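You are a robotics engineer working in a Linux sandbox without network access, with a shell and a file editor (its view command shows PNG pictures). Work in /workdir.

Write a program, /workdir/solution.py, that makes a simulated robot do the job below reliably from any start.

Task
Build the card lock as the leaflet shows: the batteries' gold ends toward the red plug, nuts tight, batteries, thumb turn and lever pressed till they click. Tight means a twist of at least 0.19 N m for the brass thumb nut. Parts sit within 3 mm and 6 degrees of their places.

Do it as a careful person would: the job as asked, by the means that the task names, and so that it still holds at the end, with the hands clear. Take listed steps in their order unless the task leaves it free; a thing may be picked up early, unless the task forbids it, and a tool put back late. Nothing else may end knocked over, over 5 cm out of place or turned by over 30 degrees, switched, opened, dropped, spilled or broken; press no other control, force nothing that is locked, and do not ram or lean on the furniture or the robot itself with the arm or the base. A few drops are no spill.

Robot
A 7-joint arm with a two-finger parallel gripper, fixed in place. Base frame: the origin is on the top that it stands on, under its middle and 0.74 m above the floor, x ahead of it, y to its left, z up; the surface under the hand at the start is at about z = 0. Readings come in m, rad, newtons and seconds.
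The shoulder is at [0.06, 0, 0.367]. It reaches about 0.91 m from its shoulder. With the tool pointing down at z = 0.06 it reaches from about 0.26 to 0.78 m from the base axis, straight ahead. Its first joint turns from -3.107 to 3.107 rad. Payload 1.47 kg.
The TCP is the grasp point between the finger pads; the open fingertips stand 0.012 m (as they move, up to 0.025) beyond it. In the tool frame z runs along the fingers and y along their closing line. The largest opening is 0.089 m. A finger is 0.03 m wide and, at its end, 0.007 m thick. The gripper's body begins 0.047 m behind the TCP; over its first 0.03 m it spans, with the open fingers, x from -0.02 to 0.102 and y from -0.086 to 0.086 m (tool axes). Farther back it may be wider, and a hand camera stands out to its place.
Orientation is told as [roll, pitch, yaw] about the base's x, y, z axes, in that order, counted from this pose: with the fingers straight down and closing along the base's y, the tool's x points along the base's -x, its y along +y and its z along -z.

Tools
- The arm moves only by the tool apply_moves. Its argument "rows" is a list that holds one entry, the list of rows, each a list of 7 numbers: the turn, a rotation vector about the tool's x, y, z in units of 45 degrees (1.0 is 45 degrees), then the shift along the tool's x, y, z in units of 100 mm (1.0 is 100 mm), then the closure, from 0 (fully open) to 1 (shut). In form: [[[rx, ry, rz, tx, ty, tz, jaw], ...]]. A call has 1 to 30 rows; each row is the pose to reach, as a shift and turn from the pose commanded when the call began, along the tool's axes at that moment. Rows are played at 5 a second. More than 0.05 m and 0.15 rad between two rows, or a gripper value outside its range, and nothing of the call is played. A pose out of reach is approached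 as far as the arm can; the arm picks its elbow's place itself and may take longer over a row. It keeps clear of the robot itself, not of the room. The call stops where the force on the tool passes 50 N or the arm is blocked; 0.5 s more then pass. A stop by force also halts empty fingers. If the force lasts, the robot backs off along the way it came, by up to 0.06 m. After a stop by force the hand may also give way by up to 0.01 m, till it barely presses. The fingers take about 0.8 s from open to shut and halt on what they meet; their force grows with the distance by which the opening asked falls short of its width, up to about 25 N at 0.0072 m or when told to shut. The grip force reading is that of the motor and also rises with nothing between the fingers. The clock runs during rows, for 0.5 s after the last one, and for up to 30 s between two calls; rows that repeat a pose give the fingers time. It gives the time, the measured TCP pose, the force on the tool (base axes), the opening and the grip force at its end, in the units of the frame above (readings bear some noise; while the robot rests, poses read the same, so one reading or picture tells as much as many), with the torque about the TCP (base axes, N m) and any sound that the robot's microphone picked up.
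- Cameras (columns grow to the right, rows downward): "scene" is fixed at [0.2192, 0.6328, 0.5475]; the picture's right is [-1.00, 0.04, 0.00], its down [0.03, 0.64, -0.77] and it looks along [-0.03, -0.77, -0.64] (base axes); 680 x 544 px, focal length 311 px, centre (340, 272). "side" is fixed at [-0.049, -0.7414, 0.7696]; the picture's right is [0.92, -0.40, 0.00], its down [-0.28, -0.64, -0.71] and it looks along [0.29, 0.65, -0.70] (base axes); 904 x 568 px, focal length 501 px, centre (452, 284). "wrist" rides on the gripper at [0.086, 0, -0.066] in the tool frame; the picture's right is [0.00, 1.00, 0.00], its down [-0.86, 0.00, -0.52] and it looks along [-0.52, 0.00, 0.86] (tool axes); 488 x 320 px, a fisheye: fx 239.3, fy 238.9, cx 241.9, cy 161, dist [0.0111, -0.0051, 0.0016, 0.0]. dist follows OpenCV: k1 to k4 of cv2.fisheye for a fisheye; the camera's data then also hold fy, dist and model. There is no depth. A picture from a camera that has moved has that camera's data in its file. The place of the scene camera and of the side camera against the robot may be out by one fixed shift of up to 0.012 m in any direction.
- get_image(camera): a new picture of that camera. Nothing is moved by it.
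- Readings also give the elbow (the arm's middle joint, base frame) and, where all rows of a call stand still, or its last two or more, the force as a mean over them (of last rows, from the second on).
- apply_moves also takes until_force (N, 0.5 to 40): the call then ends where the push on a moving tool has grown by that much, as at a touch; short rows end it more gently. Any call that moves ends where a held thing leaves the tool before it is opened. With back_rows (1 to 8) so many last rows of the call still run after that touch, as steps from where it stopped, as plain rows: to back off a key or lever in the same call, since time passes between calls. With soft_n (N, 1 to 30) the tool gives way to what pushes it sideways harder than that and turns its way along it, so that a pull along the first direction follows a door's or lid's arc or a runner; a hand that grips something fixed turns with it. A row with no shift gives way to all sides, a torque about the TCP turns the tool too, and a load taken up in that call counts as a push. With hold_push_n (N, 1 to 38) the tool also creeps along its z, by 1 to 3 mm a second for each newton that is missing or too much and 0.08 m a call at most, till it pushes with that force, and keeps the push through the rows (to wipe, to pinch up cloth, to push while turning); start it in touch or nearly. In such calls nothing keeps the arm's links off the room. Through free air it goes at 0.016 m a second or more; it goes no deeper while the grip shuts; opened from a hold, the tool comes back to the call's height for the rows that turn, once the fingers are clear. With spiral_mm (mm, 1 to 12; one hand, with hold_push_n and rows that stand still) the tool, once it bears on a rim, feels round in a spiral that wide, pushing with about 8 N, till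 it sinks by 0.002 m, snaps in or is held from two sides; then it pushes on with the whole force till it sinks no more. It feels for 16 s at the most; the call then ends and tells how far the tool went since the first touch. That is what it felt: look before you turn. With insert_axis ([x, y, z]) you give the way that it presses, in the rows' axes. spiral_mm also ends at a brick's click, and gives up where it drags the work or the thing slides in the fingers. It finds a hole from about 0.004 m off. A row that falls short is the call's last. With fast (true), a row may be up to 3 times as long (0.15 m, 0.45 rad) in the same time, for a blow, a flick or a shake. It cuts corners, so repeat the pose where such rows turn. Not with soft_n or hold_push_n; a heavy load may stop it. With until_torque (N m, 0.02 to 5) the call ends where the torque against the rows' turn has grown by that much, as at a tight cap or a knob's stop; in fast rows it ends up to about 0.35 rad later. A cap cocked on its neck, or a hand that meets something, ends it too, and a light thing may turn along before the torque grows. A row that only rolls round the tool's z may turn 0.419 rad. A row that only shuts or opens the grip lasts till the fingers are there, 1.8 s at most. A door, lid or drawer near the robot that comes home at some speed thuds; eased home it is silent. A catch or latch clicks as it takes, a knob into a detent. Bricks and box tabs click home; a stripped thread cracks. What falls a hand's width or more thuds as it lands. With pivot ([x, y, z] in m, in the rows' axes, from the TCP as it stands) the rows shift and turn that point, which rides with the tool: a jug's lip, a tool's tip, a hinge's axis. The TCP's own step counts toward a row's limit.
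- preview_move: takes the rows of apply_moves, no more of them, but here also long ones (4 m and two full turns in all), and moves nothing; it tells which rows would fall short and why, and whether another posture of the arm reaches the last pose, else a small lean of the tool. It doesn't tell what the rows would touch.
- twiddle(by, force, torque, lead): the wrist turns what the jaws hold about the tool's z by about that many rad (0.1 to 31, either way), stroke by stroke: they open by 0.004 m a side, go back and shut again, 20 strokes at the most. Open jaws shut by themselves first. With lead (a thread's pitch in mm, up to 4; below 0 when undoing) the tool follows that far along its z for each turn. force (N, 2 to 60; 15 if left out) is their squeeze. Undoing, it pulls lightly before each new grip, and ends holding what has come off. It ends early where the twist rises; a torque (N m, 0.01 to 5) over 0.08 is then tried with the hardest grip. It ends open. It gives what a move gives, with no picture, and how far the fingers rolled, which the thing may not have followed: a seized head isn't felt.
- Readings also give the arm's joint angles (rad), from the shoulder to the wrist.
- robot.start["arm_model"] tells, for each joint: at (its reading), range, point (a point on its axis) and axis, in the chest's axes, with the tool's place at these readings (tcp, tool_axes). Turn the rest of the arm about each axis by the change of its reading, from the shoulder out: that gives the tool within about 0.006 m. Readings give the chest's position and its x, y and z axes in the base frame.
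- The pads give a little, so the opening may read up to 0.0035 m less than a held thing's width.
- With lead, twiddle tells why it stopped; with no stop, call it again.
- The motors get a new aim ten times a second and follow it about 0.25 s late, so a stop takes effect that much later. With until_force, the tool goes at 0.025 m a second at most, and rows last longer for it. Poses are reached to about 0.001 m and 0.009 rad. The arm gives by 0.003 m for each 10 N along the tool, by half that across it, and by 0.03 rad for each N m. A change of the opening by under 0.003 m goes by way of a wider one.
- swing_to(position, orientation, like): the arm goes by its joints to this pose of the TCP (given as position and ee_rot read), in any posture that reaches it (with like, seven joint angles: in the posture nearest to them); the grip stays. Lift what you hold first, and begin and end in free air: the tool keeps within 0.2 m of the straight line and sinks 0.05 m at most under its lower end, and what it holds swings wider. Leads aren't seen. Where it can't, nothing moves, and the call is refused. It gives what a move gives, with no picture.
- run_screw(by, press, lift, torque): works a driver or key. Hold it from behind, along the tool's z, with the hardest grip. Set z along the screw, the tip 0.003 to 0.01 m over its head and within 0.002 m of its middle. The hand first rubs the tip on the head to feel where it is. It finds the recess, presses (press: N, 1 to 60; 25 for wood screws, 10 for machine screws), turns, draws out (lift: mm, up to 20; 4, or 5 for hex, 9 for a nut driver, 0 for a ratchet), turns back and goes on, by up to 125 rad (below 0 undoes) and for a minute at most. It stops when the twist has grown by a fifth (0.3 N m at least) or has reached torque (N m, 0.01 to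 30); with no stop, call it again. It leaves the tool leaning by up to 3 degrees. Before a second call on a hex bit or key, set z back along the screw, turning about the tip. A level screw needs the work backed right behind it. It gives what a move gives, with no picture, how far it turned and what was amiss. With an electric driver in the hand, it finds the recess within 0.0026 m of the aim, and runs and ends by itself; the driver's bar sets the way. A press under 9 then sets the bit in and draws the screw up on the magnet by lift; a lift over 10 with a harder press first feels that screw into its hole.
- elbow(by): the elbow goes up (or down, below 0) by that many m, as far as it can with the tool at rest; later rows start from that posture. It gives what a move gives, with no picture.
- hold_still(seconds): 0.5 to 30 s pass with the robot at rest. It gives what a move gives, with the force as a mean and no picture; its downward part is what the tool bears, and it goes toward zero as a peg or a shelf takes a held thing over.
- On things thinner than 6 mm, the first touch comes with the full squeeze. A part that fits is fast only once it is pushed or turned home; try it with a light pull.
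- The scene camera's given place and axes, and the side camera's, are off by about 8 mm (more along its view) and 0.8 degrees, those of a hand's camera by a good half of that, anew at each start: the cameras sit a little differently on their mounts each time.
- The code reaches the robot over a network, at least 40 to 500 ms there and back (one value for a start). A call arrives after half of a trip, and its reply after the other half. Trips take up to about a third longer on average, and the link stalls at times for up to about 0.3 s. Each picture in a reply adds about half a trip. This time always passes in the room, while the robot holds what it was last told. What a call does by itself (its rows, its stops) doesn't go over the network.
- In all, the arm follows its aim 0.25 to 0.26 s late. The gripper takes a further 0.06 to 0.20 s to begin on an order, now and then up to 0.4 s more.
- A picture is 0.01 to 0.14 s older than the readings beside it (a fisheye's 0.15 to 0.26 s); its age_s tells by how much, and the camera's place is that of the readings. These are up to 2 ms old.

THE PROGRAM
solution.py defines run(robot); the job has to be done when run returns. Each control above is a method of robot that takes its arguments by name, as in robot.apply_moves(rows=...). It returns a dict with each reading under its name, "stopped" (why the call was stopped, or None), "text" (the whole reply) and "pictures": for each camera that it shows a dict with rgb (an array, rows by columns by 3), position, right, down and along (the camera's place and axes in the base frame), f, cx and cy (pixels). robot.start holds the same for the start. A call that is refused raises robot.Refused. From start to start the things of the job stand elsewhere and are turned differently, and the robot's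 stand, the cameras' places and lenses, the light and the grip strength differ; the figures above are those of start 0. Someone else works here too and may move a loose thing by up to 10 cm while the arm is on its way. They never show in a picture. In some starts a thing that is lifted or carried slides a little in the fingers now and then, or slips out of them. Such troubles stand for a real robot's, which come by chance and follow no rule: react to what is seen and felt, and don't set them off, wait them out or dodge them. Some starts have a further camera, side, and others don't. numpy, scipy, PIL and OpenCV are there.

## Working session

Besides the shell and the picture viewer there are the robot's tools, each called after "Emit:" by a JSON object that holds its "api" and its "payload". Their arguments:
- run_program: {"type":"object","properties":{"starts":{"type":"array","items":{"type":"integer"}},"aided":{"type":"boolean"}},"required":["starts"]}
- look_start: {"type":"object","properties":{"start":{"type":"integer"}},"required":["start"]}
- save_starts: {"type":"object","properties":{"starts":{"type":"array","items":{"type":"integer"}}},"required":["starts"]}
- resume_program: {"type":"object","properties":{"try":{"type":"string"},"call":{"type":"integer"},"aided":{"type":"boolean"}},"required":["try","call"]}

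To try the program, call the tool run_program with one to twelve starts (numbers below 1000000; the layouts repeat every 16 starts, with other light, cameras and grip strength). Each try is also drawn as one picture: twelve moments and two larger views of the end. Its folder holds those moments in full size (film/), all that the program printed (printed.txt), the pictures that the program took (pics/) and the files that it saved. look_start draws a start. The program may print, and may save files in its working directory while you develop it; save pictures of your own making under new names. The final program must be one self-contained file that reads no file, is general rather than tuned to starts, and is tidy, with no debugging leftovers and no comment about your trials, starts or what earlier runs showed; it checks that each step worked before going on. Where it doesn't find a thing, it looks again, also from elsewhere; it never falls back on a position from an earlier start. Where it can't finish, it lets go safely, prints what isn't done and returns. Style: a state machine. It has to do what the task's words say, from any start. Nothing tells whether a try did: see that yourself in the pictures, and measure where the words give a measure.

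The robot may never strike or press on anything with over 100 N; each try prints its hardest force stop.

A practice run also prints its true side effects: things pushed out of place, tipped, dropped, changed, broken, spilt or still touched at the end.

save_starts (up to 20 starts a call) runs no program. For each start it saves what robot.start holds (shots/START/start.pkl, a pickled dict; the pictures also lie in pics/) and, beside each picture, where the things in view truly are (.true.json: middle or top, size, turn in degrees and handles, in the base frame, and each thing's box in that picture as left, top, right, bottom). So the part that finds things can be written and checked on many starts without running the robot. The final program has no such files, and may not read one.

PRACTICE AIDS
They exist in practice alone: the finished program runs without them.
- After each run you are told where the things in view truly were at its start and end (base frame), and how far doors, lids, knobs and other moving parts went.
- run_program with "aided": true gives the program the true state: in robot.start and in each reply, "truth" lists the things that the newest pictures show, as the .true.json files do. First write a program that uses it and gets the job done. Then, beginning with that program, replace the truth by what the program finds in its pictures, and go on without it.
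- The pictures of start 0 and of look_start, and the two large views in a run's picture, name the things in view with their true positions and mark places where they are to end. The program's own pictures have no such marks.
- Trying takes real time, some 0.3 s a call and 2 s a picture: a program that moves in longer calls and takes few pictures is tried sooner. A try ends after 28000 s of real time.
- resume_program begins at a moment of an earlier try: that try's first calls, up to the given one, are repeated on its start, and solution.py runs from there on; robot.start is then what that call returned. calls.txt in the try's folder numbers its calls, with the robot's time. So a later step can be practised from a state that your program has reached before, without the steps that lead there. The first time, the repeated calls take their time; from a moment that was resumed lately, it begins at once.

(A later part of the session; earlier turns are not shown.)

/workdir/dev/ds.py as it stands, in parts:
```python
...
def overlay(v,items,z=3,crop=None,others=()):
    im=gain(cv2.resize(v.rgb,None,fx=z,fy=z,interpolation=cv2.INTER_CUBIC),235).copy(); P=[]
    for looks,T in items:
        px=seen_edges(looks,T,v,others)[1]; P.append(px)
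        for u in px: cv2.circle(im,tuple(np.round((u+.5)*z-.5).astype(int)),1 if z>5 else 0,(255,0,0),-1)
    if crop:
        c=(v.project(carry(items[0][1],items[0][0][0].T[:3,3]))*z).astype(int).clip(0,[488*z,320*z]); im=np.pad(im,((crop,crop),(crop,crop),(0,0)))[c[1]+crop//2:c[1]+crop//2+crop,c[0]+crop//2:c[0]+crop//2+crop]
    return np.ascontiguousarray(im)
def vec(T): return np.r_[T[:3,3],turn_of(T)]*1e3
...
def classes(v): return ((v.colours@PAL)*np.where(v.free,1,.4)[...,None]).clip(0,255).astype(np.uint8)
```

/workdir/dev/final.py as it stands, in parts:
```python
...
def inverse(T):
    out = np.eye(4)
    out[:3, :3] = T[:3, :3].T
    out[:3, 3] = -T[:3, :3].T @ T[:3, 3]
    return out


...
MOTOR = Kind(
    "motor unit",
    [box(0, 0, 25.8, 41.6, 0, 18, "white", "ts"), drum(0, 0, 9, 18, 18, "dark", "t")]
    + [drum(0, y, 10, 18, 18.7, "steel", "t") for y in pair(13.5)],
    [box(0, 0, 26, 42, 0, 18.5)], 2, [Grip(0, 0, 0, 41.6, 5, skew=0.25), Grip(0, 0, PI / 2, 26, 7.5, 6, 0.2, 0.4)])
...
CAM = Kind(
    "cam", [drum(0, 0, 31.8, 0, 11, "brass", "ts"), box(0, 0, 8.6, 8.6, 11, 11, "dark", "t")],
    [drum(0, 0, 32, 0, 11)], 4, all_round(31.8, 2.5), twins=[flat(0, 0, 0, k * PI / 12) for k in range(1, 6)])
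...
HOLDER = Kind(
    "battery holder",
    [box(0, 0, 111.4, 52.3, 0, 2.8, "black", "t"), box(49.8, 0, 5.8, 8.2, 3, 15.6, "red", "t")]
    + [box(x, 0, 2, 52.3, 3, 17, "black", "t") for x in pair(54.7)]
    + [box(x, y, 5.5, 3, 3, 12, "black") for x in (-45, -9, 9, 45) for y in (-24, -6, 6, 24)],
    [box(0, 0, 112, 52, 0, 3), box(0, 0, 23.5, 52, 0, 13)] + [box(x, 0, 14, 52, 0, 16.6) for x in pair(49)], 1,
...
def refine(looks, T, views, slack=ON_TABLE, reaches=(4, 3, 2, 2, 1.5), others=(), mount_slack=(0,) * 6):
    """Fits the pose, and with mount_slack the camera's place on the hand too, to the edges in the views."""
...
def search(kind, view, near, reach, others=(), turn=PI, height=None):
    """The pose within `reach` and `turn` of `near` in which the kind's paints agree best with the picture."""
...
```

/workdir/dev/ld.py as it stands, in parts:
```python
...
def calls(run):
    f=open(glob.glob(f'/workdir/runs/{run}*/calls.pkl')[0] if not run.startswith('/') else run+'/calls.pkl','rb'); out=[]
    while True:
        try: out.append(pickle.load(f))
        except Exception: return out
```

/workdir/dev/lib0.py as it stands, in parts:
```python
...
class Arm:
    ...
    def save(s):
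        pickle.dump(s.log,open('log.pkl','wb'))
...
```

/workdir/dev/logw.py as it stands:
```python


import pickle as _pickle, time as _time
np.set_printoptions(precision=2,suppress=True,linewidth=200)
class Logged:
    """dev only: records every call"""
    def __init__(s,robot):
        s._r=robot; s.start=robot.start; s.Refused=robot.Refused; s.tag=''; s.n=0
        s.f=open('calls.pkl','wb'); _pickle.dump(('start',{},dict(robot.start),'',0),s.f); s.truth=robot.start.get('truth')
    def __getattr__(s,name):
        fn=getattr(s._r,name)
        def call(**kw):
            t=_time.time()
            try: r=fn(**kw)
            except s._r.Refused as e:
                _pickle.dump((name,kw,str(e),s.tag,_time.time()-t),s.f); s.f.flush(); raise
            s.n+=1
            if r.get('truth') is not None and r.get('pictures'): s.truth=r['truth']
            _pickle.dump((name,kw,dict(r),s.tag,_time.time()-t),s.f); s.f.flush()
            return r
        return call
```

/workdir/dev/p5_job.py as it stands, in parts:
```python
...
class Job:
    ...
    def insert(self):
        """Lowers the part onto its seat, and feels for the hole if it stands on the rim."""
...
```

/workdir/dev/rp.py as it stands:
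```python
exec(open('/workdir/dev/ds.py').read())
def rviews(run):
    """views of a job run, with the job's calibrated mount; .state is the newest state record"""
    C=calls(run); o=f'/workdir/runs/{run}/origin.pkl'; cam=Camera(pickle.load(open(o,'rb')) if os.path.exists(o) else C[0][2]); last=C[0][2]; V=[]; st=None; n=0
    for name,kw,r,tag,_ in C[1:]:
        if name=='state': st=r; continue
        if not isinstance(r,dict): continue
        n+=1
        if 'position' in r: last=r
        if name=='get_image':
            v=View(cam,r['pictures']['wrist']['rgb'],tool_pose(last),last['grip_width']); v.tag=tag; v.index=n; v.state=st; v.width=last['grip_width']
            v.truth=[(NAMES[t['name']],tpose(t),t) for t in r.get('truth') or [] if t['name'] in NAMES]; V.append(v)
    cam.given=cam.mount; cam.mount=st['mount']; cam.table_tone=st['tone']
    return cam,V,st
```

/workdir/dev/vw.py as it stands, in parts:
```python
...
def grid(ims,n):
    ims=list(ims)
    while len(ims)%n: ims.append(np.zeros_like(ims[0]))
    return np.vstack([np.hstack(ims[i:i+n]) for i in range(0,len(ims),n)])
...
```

View /workdir/v/a.png

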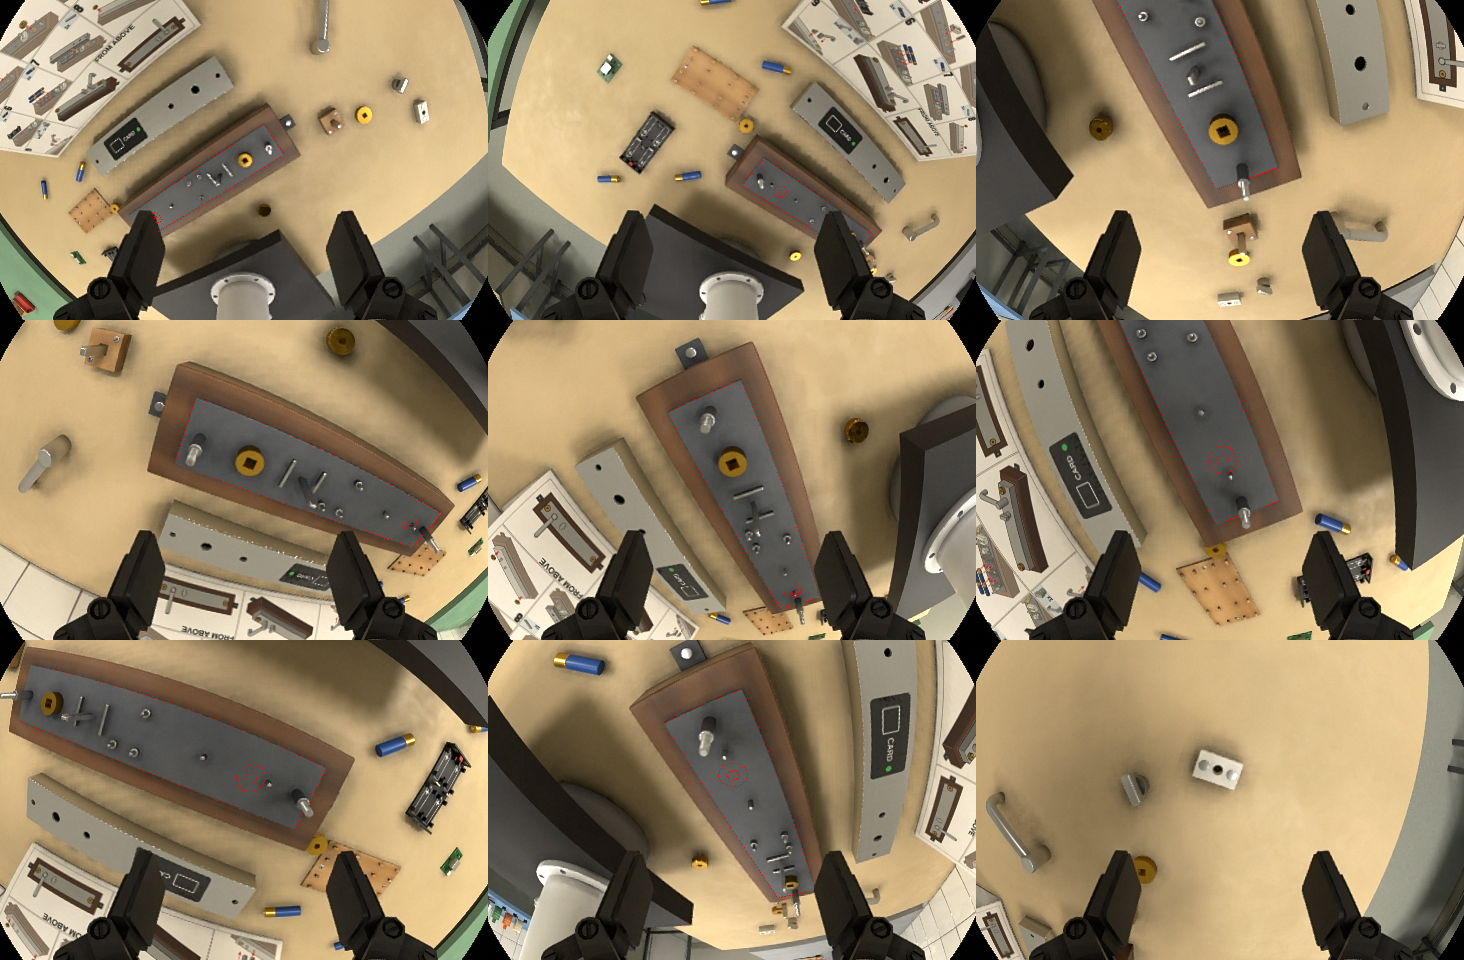

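```bash
cd /workdir && cat > dev/t52.py <<'E'
import sys; sys.path.insert(0,'/workdir/dev')
exec(open('/workdir/dev/rp.py').read())
ims=[]
cam,V,st=rviews('020_start55')
for v in V:
    if 166<=v.index<=182:
        T=[t[1] for t in v.truth if t[0] is HOLDER][0]
        s=search(HOLDER,v,T,.008,[],.15); f=refine(HOLDER.looks,T,[v],(0.003, 0.003, 0, 0, 0, 0.15), (4, 3, 2, 1.5))
        print(v.index,v.tag,round(s.score,2),round(s.share,2),round(f.match,2),vec(inverse(T)@f.T),[(round(t[2],1),round(t[3],2),vec(inverse(T)@t[1])[[0,1,5]]) for t in v.state['things'] if t[0]=='battery holder'])
        ims.append(overlay(v,[(HOLDER.looks,f.T)],1))
ims=ims[:3]
cam,V,st=rviews('020_start50')
for v in V:
    if 89<=v.index<=107 or 159<=v.index<=185:
        K=MOTOR if v.index<110 else CAM
        T=[t[1] for t in v.truth if t[0] is K]
        print(v.index,v.tag,[vec(t) for t in T],[(round(t[2],1),round(t[3],2),vec(t[1])[[0,1,5]]) for t in v.state['things'] if t[0]==K.name])
        if v.index<110: ims.append(overlay(v,[(K.looks,t) for t in T],1))
save('a',grid(ims,3))
C=[c for c in calls('020_start50') if c[0]!='state']
for i in range(88,101): print(i,C[i][0],C[i][2].get('position'),[(t['centre'],t['yaw']) for t in C[i][2].get('truth') or [] if t['name']=='motor unit'])
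E
python3 dev/t52.py; tail -2 runs/025_start51/log.txt; grep -c "^#.* approach" runs/025_start51/log.txt
```

```text
168 ('approach', 'battery holder', 10) 0.91 1.0 0.63 [-0.54 -0.06  0.    0.    0.    1.35] [(np.float64(2.2), np.float64(1.42), array([-0.51, -0.02,  5.37]))]
172 ('approach', 'battery holder', 10) 0.9 1.0 0.59 [0.04 0.01 0.   0.   0.   3.35] [(np.float64(2.2), np.float64(1.42), array([-0.51, -0.02,  5.37]))]
176 ('approach', 'battery holder', 10) 0.91 1.0 0.66 [-0.26  0.04  0.    0.    0.    0.31] [(np.float64(7.2), 1.38, array([0.03, 0.01, 3.32]))]
180 ('approach', 'battery holder', 10) 0.91 1.0 0.6 [-0.58  0.08  0.    0.    0.    1.07] [(np.float64(7.2), 1.38, array([0.03, 0.01, 3.32]))]
89 ('survey', 'motor unit', 14) [array([ 104.  , -462.  ,    0.  ,    0.  ,    0.  , 1797.69])] [(np.float64(2.9), 1.66, array([  103.66,  -462.06, -1332.83])), (np.float64(2.1), np.float64(1.04), array([  424.4 ,  -582.64, -1276.55]))]
93 ('approach', 'motor unit', 14) [array([ 104.  , -462.  ,    0.  ,    0.  ,    0.  , 1797.69])] [(np.float64(2.9), 1.66, array([  103.66,  -462.06, -1332.83])), (np.float64(2.1), np.float64(1.04), array([  424.4 ,  -582.64, -1276.55]))]
97 ('approach', 'motor unit', 14) [array([ 104.  , -462.  ,    0.  ,    0.  ,    0.  , 1797.69])] [(np.float64(2.9), 1.66, array([  103.66,  -462.06, -1332.83])), (np.float64(2.1), np.float64(1.04), array([  424.4 ,  -582.64, -1276.55]))]
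106 ('survey', 'motor unit', 14) [array([ 105.  , -462.  ,    0.  ,    0.  ,    0.  , 1780.24])] [(0, 1.65, array([  104.27,  -462.52, -1340.83])), (np.float64(2.1), np.float64(1.04), array([  424.4 ,  -582.64, -1276.55]))]
161 ('approach', 'cam', 12) [array([ 168.  , -547.  ,    0.  ,    0.  ,    0.  , 3001.97])] [(np.float64(7.2), 1.69, array([ 168.45, -546.86, 1438.45]))]
165 ('approach', 'cam', 12) [array([ 168.  , -547.  ,    0.  ,    0.  ,    0.  , 3001.97])] [(np.float64(7.2), 1.69, array([ 168.45, -546.86, 1438.45]))]
170 ('survey', 'cam', 12) [array([ 168.  , -547.  ,    0.  ,    0.  ,    0.  , 3001.97])] []
174 ('approach', 'cam', 12) [array([ 168.  , -547.  ,    0.  ,    0.  ,    0.  , 3001.97])] [(np.float64(3.1), 1.76, array([ 167.6 , -546.76,  413.95]))]
178 ('approach', 'cam', 12) [array([ 218.  , -581.  ,    0.  ,    0.  ,    0.  , 2897.25])] [(np.float64(3.1), 1.76, array([ 167.6 , -546.76,  413.95]))]
182 ('approach', 'cam', 12) [array([ 218.  , -581.  ,    0.  ,    0.  ,    0.  , 2897.25])] [(np.float64(7.6), np.float64(1.5), array([ 218.36, -581.57, 1318.13]))]
88 hold_still [0.3328, -0.2064, 0.2419] [([0.104, -0.462, 0.009], 103.0)]
89 get_image None [([0.104, -0.462, 0.009], 103.0)]
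90 apply_moves [0.3337, -0.206, 0.2414] [([0.104, -0.462, 0.009], 103.0)]
91 swing_to [0.1035, -0.4653, 0.0888] [([0.104, -0.462, 0.009], 103.0)]
92 hold_still [0.104, -0.4652, 0.089] [([0.104, -0.462, 0.009], 103.0)]
93 get_image None [([0.104, -0.462, 0.009], 103.0)]
94 apply_moves [0.1041, -0.4658, 0.075] [([0.104, -0.462, 0.009], 103.0)]
95 apply_moves [0.1043, -0.4645, 0.0546] [([0.104, -0.462, 0.009], 103.0)]
96 hold_still [0.1043, -0.4644, 0.0546] [([0.104, -0.462, 0.009], 103.0)]
97 get_image None [([0.104, -0.462, 0.009], 103.0)]
98 apply_moves [0.1034, -0.4634, 0.0331] [([0.104, -0.462, 0.009], 103.0)]
99 apply_moves [0.1049, -0.4635, 0.0289] [([0.104, -0.462, 0.009], 103.0)]
100 apply_moves [0.1048, -0.4635, 0.0291] [([0.105, -0.462, 0.009], 102.0)]
#666 verify lever t1476 r1040
#668 finish  t1477 r1042
18
```

View /workdir/v/a.png

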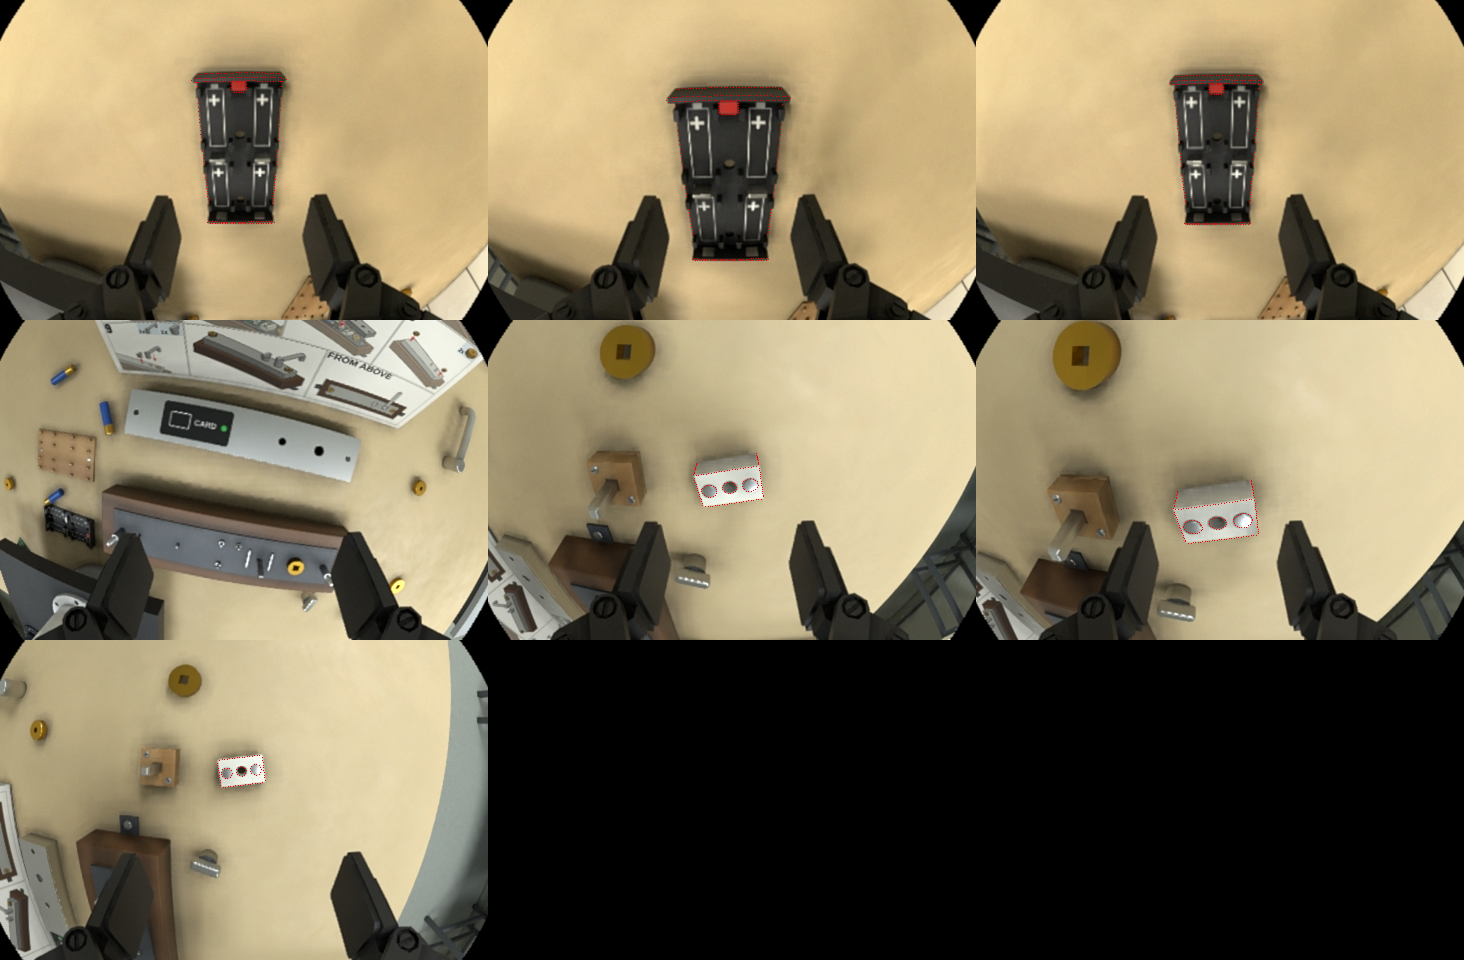

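```bash
cd /workdir && cat > dev/t52.py <<'E'
import sys; sys.path.insert(0,'/workdir/dev')
exec(open('/workdir/dev/rp.py').read())
ims=[]
cam,V,st=rviews('020_start50')
for v in V:
    if 159<=v.index<=185:
        T=[t[1] for t in v.truth if t[0] is CAM][0]
        s=search(CAM,v,T,.008,[],.15); f=refine(CAM.looks,T,[v],(0.003, 0.003, 0, 0, 0, 0.15), (4, 3, 2, 1.5))
        print(v.index,v.tag,round(s.score,2),round(s.share,2),round(f.match,2),vec(inverse(T)@f.T))
        if v.index in(161,165): ims+=[v.rgb,classes(v)]
save('a',grid(ims,2))
C=[c for c in calls('020_start50') if c[0]!='state']
for i in (99,100,101,116,117): print(C[i][1].get('rows'),C[i][2]['text'])
E
python3 dev/t52.py | grep -v "chest\|elbow\|joint"
```

```text
161 ('approach', 'cam', 12) 0.77 1.0 0.85 [  0.06   0.07   0.     0.     0.   -19.79]
165 ('approach', 'cam', 12) 0.04 1.0 0.77 [ 0.    0.49  0.    0.    0.   -4.63]
170 ('survey', 'cam', 12) 0.86 1.0 0.93 [ 0.4  -0.08  0.    0.    0.    0.78]
174 ('approach', 'cam', 12) 0.78 1.0 0.87 [-0.17  0.34  0.    0.    0.   12.04]
178 ('approach', 'cam', 12) 0.7 1.0 0.79 [-0.46  0.42  0.    0.    0.    5.4 ]
182 ('approach', 'cam', 12) 0.56 1.0 0.88 [-0.52  0.55  0.    0.    0.    4.36]
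[[[-0.0008720835176418965, -0.0010864395066476353, -0.0012734359605362424, 0.0011940107209479356, -0.0039116666139379225, 0.01881796861231126, 0.318503532000051], [-0.001744167035283793, -0.0021728790132952707, -0.002546871921072485, 0.002388021441895871, -0.007823333227875845, 0.03763593722462252, 0.318503532000051], [-0.001744167035283793, -0.0021728790132952707, -0.002546871921072485, 0.002388021441895871, -0.007823333227875845, 0.03763593722462252, 0.318503532000051]]] time: 175.7
position: [0.1049, -0.4635, 0.0289]
ee_rot: [0.001, -0.047, 1.618]
ft_force: [0.1, -0.3, 0.4]
wrist_torque: [-0.02, 0.01, 0.02]
grip_width: 0.0608
grip_force: 0.0
[[[0.0, 0.0, 0.0, 0.0, 0.0, 0.0, 1.0], [0.0, 0.0, 0.0, 0.0, 0.0, 0.0, 1.0]]] time: 177.7
position: [0.1048, -0.4635, 0.0291]
ee_rot: [0.002, -0.046, 1.618]
ft_force: [0.8, 0.1, 0.7]
mean force: [-0.07, 0.11, 0.57]
wrist_torque: [0.02, 0.0, -0.04]
grip_width: 0.0458
grip_force: 27.5
[[[0.0, 0.0, 0.0, 0.0, 0.0, 0.0, 0.318503532000051], [0.0, 0.0, 0.0, 0.0, 0.0, 0.0, 0.318503532000051]]] time: 179.1
position: [0.1048, -0.4635, 0.0291]
ee_rot: [0.002, -0.046, 1.618]
ft_force: [0.1, -0.8, 0.7]
mean force: [-0.15, 0.13, 0.27]
wrist_torque: [-0.01, -0.02, -0.01]
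grip_width: 0.0606
grip_force: 0.1
[[[2.510088787440185e-06, -0.0008148699965939024, -0.00039096390345081327, 0.0004115452510447537, -0.000953147532285146, 0.01921089280007787, 0.39571589627959414], [5.02017757488037e-06, -0.0016297399931878048, -0.0007819278069016265, 0.0008230905020895074, -0.001906295064570292, 0.03842178560015574, 0.39571589627959414], [5.02017757488037e-06, -0.0016297399931878048, -0.0007819278069016265, 0.0008230905020895074, -0.001906295064570292, 0.03842178560015574, 0.39571589627959414]]] time: 200.2
position: [0.105, -0.463, 0.0287]
ee_rot: [0.0, 0.0, 1.794]
ft_force: [0.6, -0.4, -1.1]
wrist_torque: [0.02, 0.0, -0.01]
grip_width: 0.0543
grip_force: 0.0
[[[0.0, 0.0, 0.0, 0.0, 0.0, 0.0, 1.0], [0.0, 0.0, 0.0, 0.0, 0.0, 0.0, 1.0]]] time: 202.1
position: [0.105, -0.463, 0.0287]
ee_rot: [0.0, 0.0, 1.794]
ft_force: [-0.7, -0.5, 0.5]
mean force: [0.07, -0.22, -0.08]
wrist_torque: [0.01, 0.02, 0.02]
grip_width: 0.042
grip_force: 27.7
```

View /workdir/v/a.png

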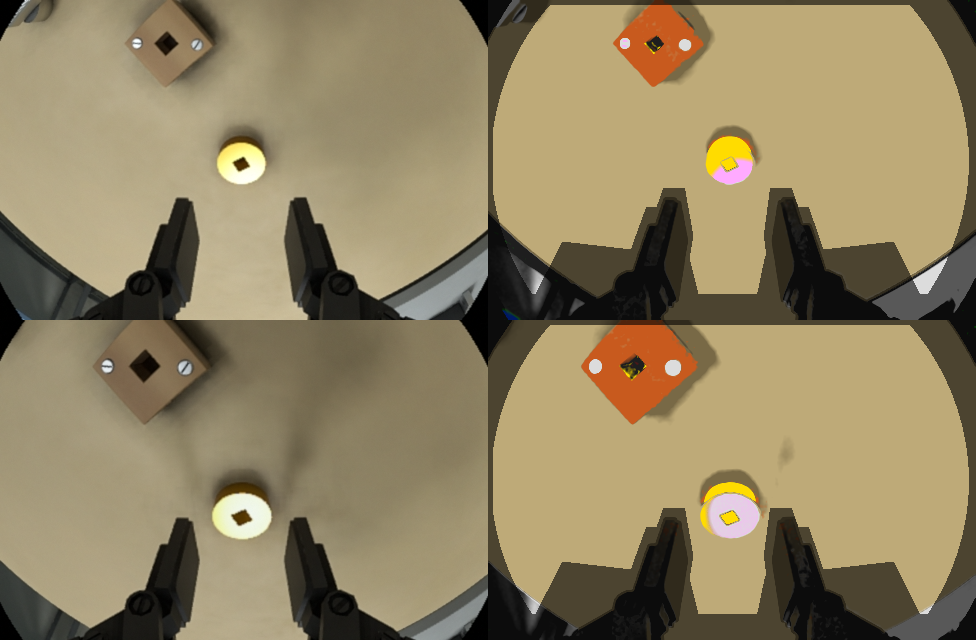

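```bash
cd /workdir; ls; ls dev; wc -l dev/p*.py; cat dev/build.sh
```

```text
dev
pics
runs
shots
solution.py
start0
v
base16.pkl
build.sh
cal.pkl
cal2.pkl
dbg.py
dims.py
ds.py
e1.py
e2.py
e3.py
e4.py
e5.py
e6.py
e7.py
e8.py
ev18.sh
final.py
fit0.py
k0.py
k1.py
k2.py
k3.py
k4.py
k5.py
layouts.pkl
ld.py
lib0.py
logw.py
mkcal.py
p0_head.py
p1_parts.py
p1_shapes.py
p2_find.py
p2_fit.py
p2_scene.py
p2_view.py
p3_kin.py
p3_plan.py
p4_arm.py
p5_job.py
resume.txt
rp.py
sn.py
t1.py
t10.py
t11.py
t12.py
t13.py
t14.py
t15.py
t16.py
t17.py
t18.py
t19.py
t2.py
t20.py
t21.py
t22.py
t23.py
t3.py
t30.py
t31.py
t32.py
t33.py
t34.py
t35.py
t36.py
t37.py
t38.py
t39.py
t4.py
t40.py
t41.py
t42.py
t5.py
t50.py
t51.py
t52.py
t6.py
t7.py
t8.py
t9.py
tones.pkl
tw.py
vw.py
   76 dev/p0_head.py
  130 dev/p1_parts.py
  113 dev/p1_shapes.py
  125 dev/p2_find.py
   65 dev/p2_fit.py
  186 dev/p2_scene.py
   89 dev/p2_view.py
  207 dev/p3_kin.py
  103 dev/p3_plan.py
  100 dev/p4_arm.py
  419 dev/p5_job.py
 1613 total
cd /workdir/dev
cat p0_head.py p1_shapes.py p1_parts.py p3_kin.py p2_view.py p2_fit.py p2_find.py p2_scene.py p3_plan.py p4_arm.py p5_job.py > /workdir/dev/final.py
if [ "$1" = final ]; then cp final.py ../solution.py; else cat final.py logw.py dbg.py > ../solution.py; fi
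python3 -c "import ast;ast.parse(open('/workdir/solution.py').read())"
```

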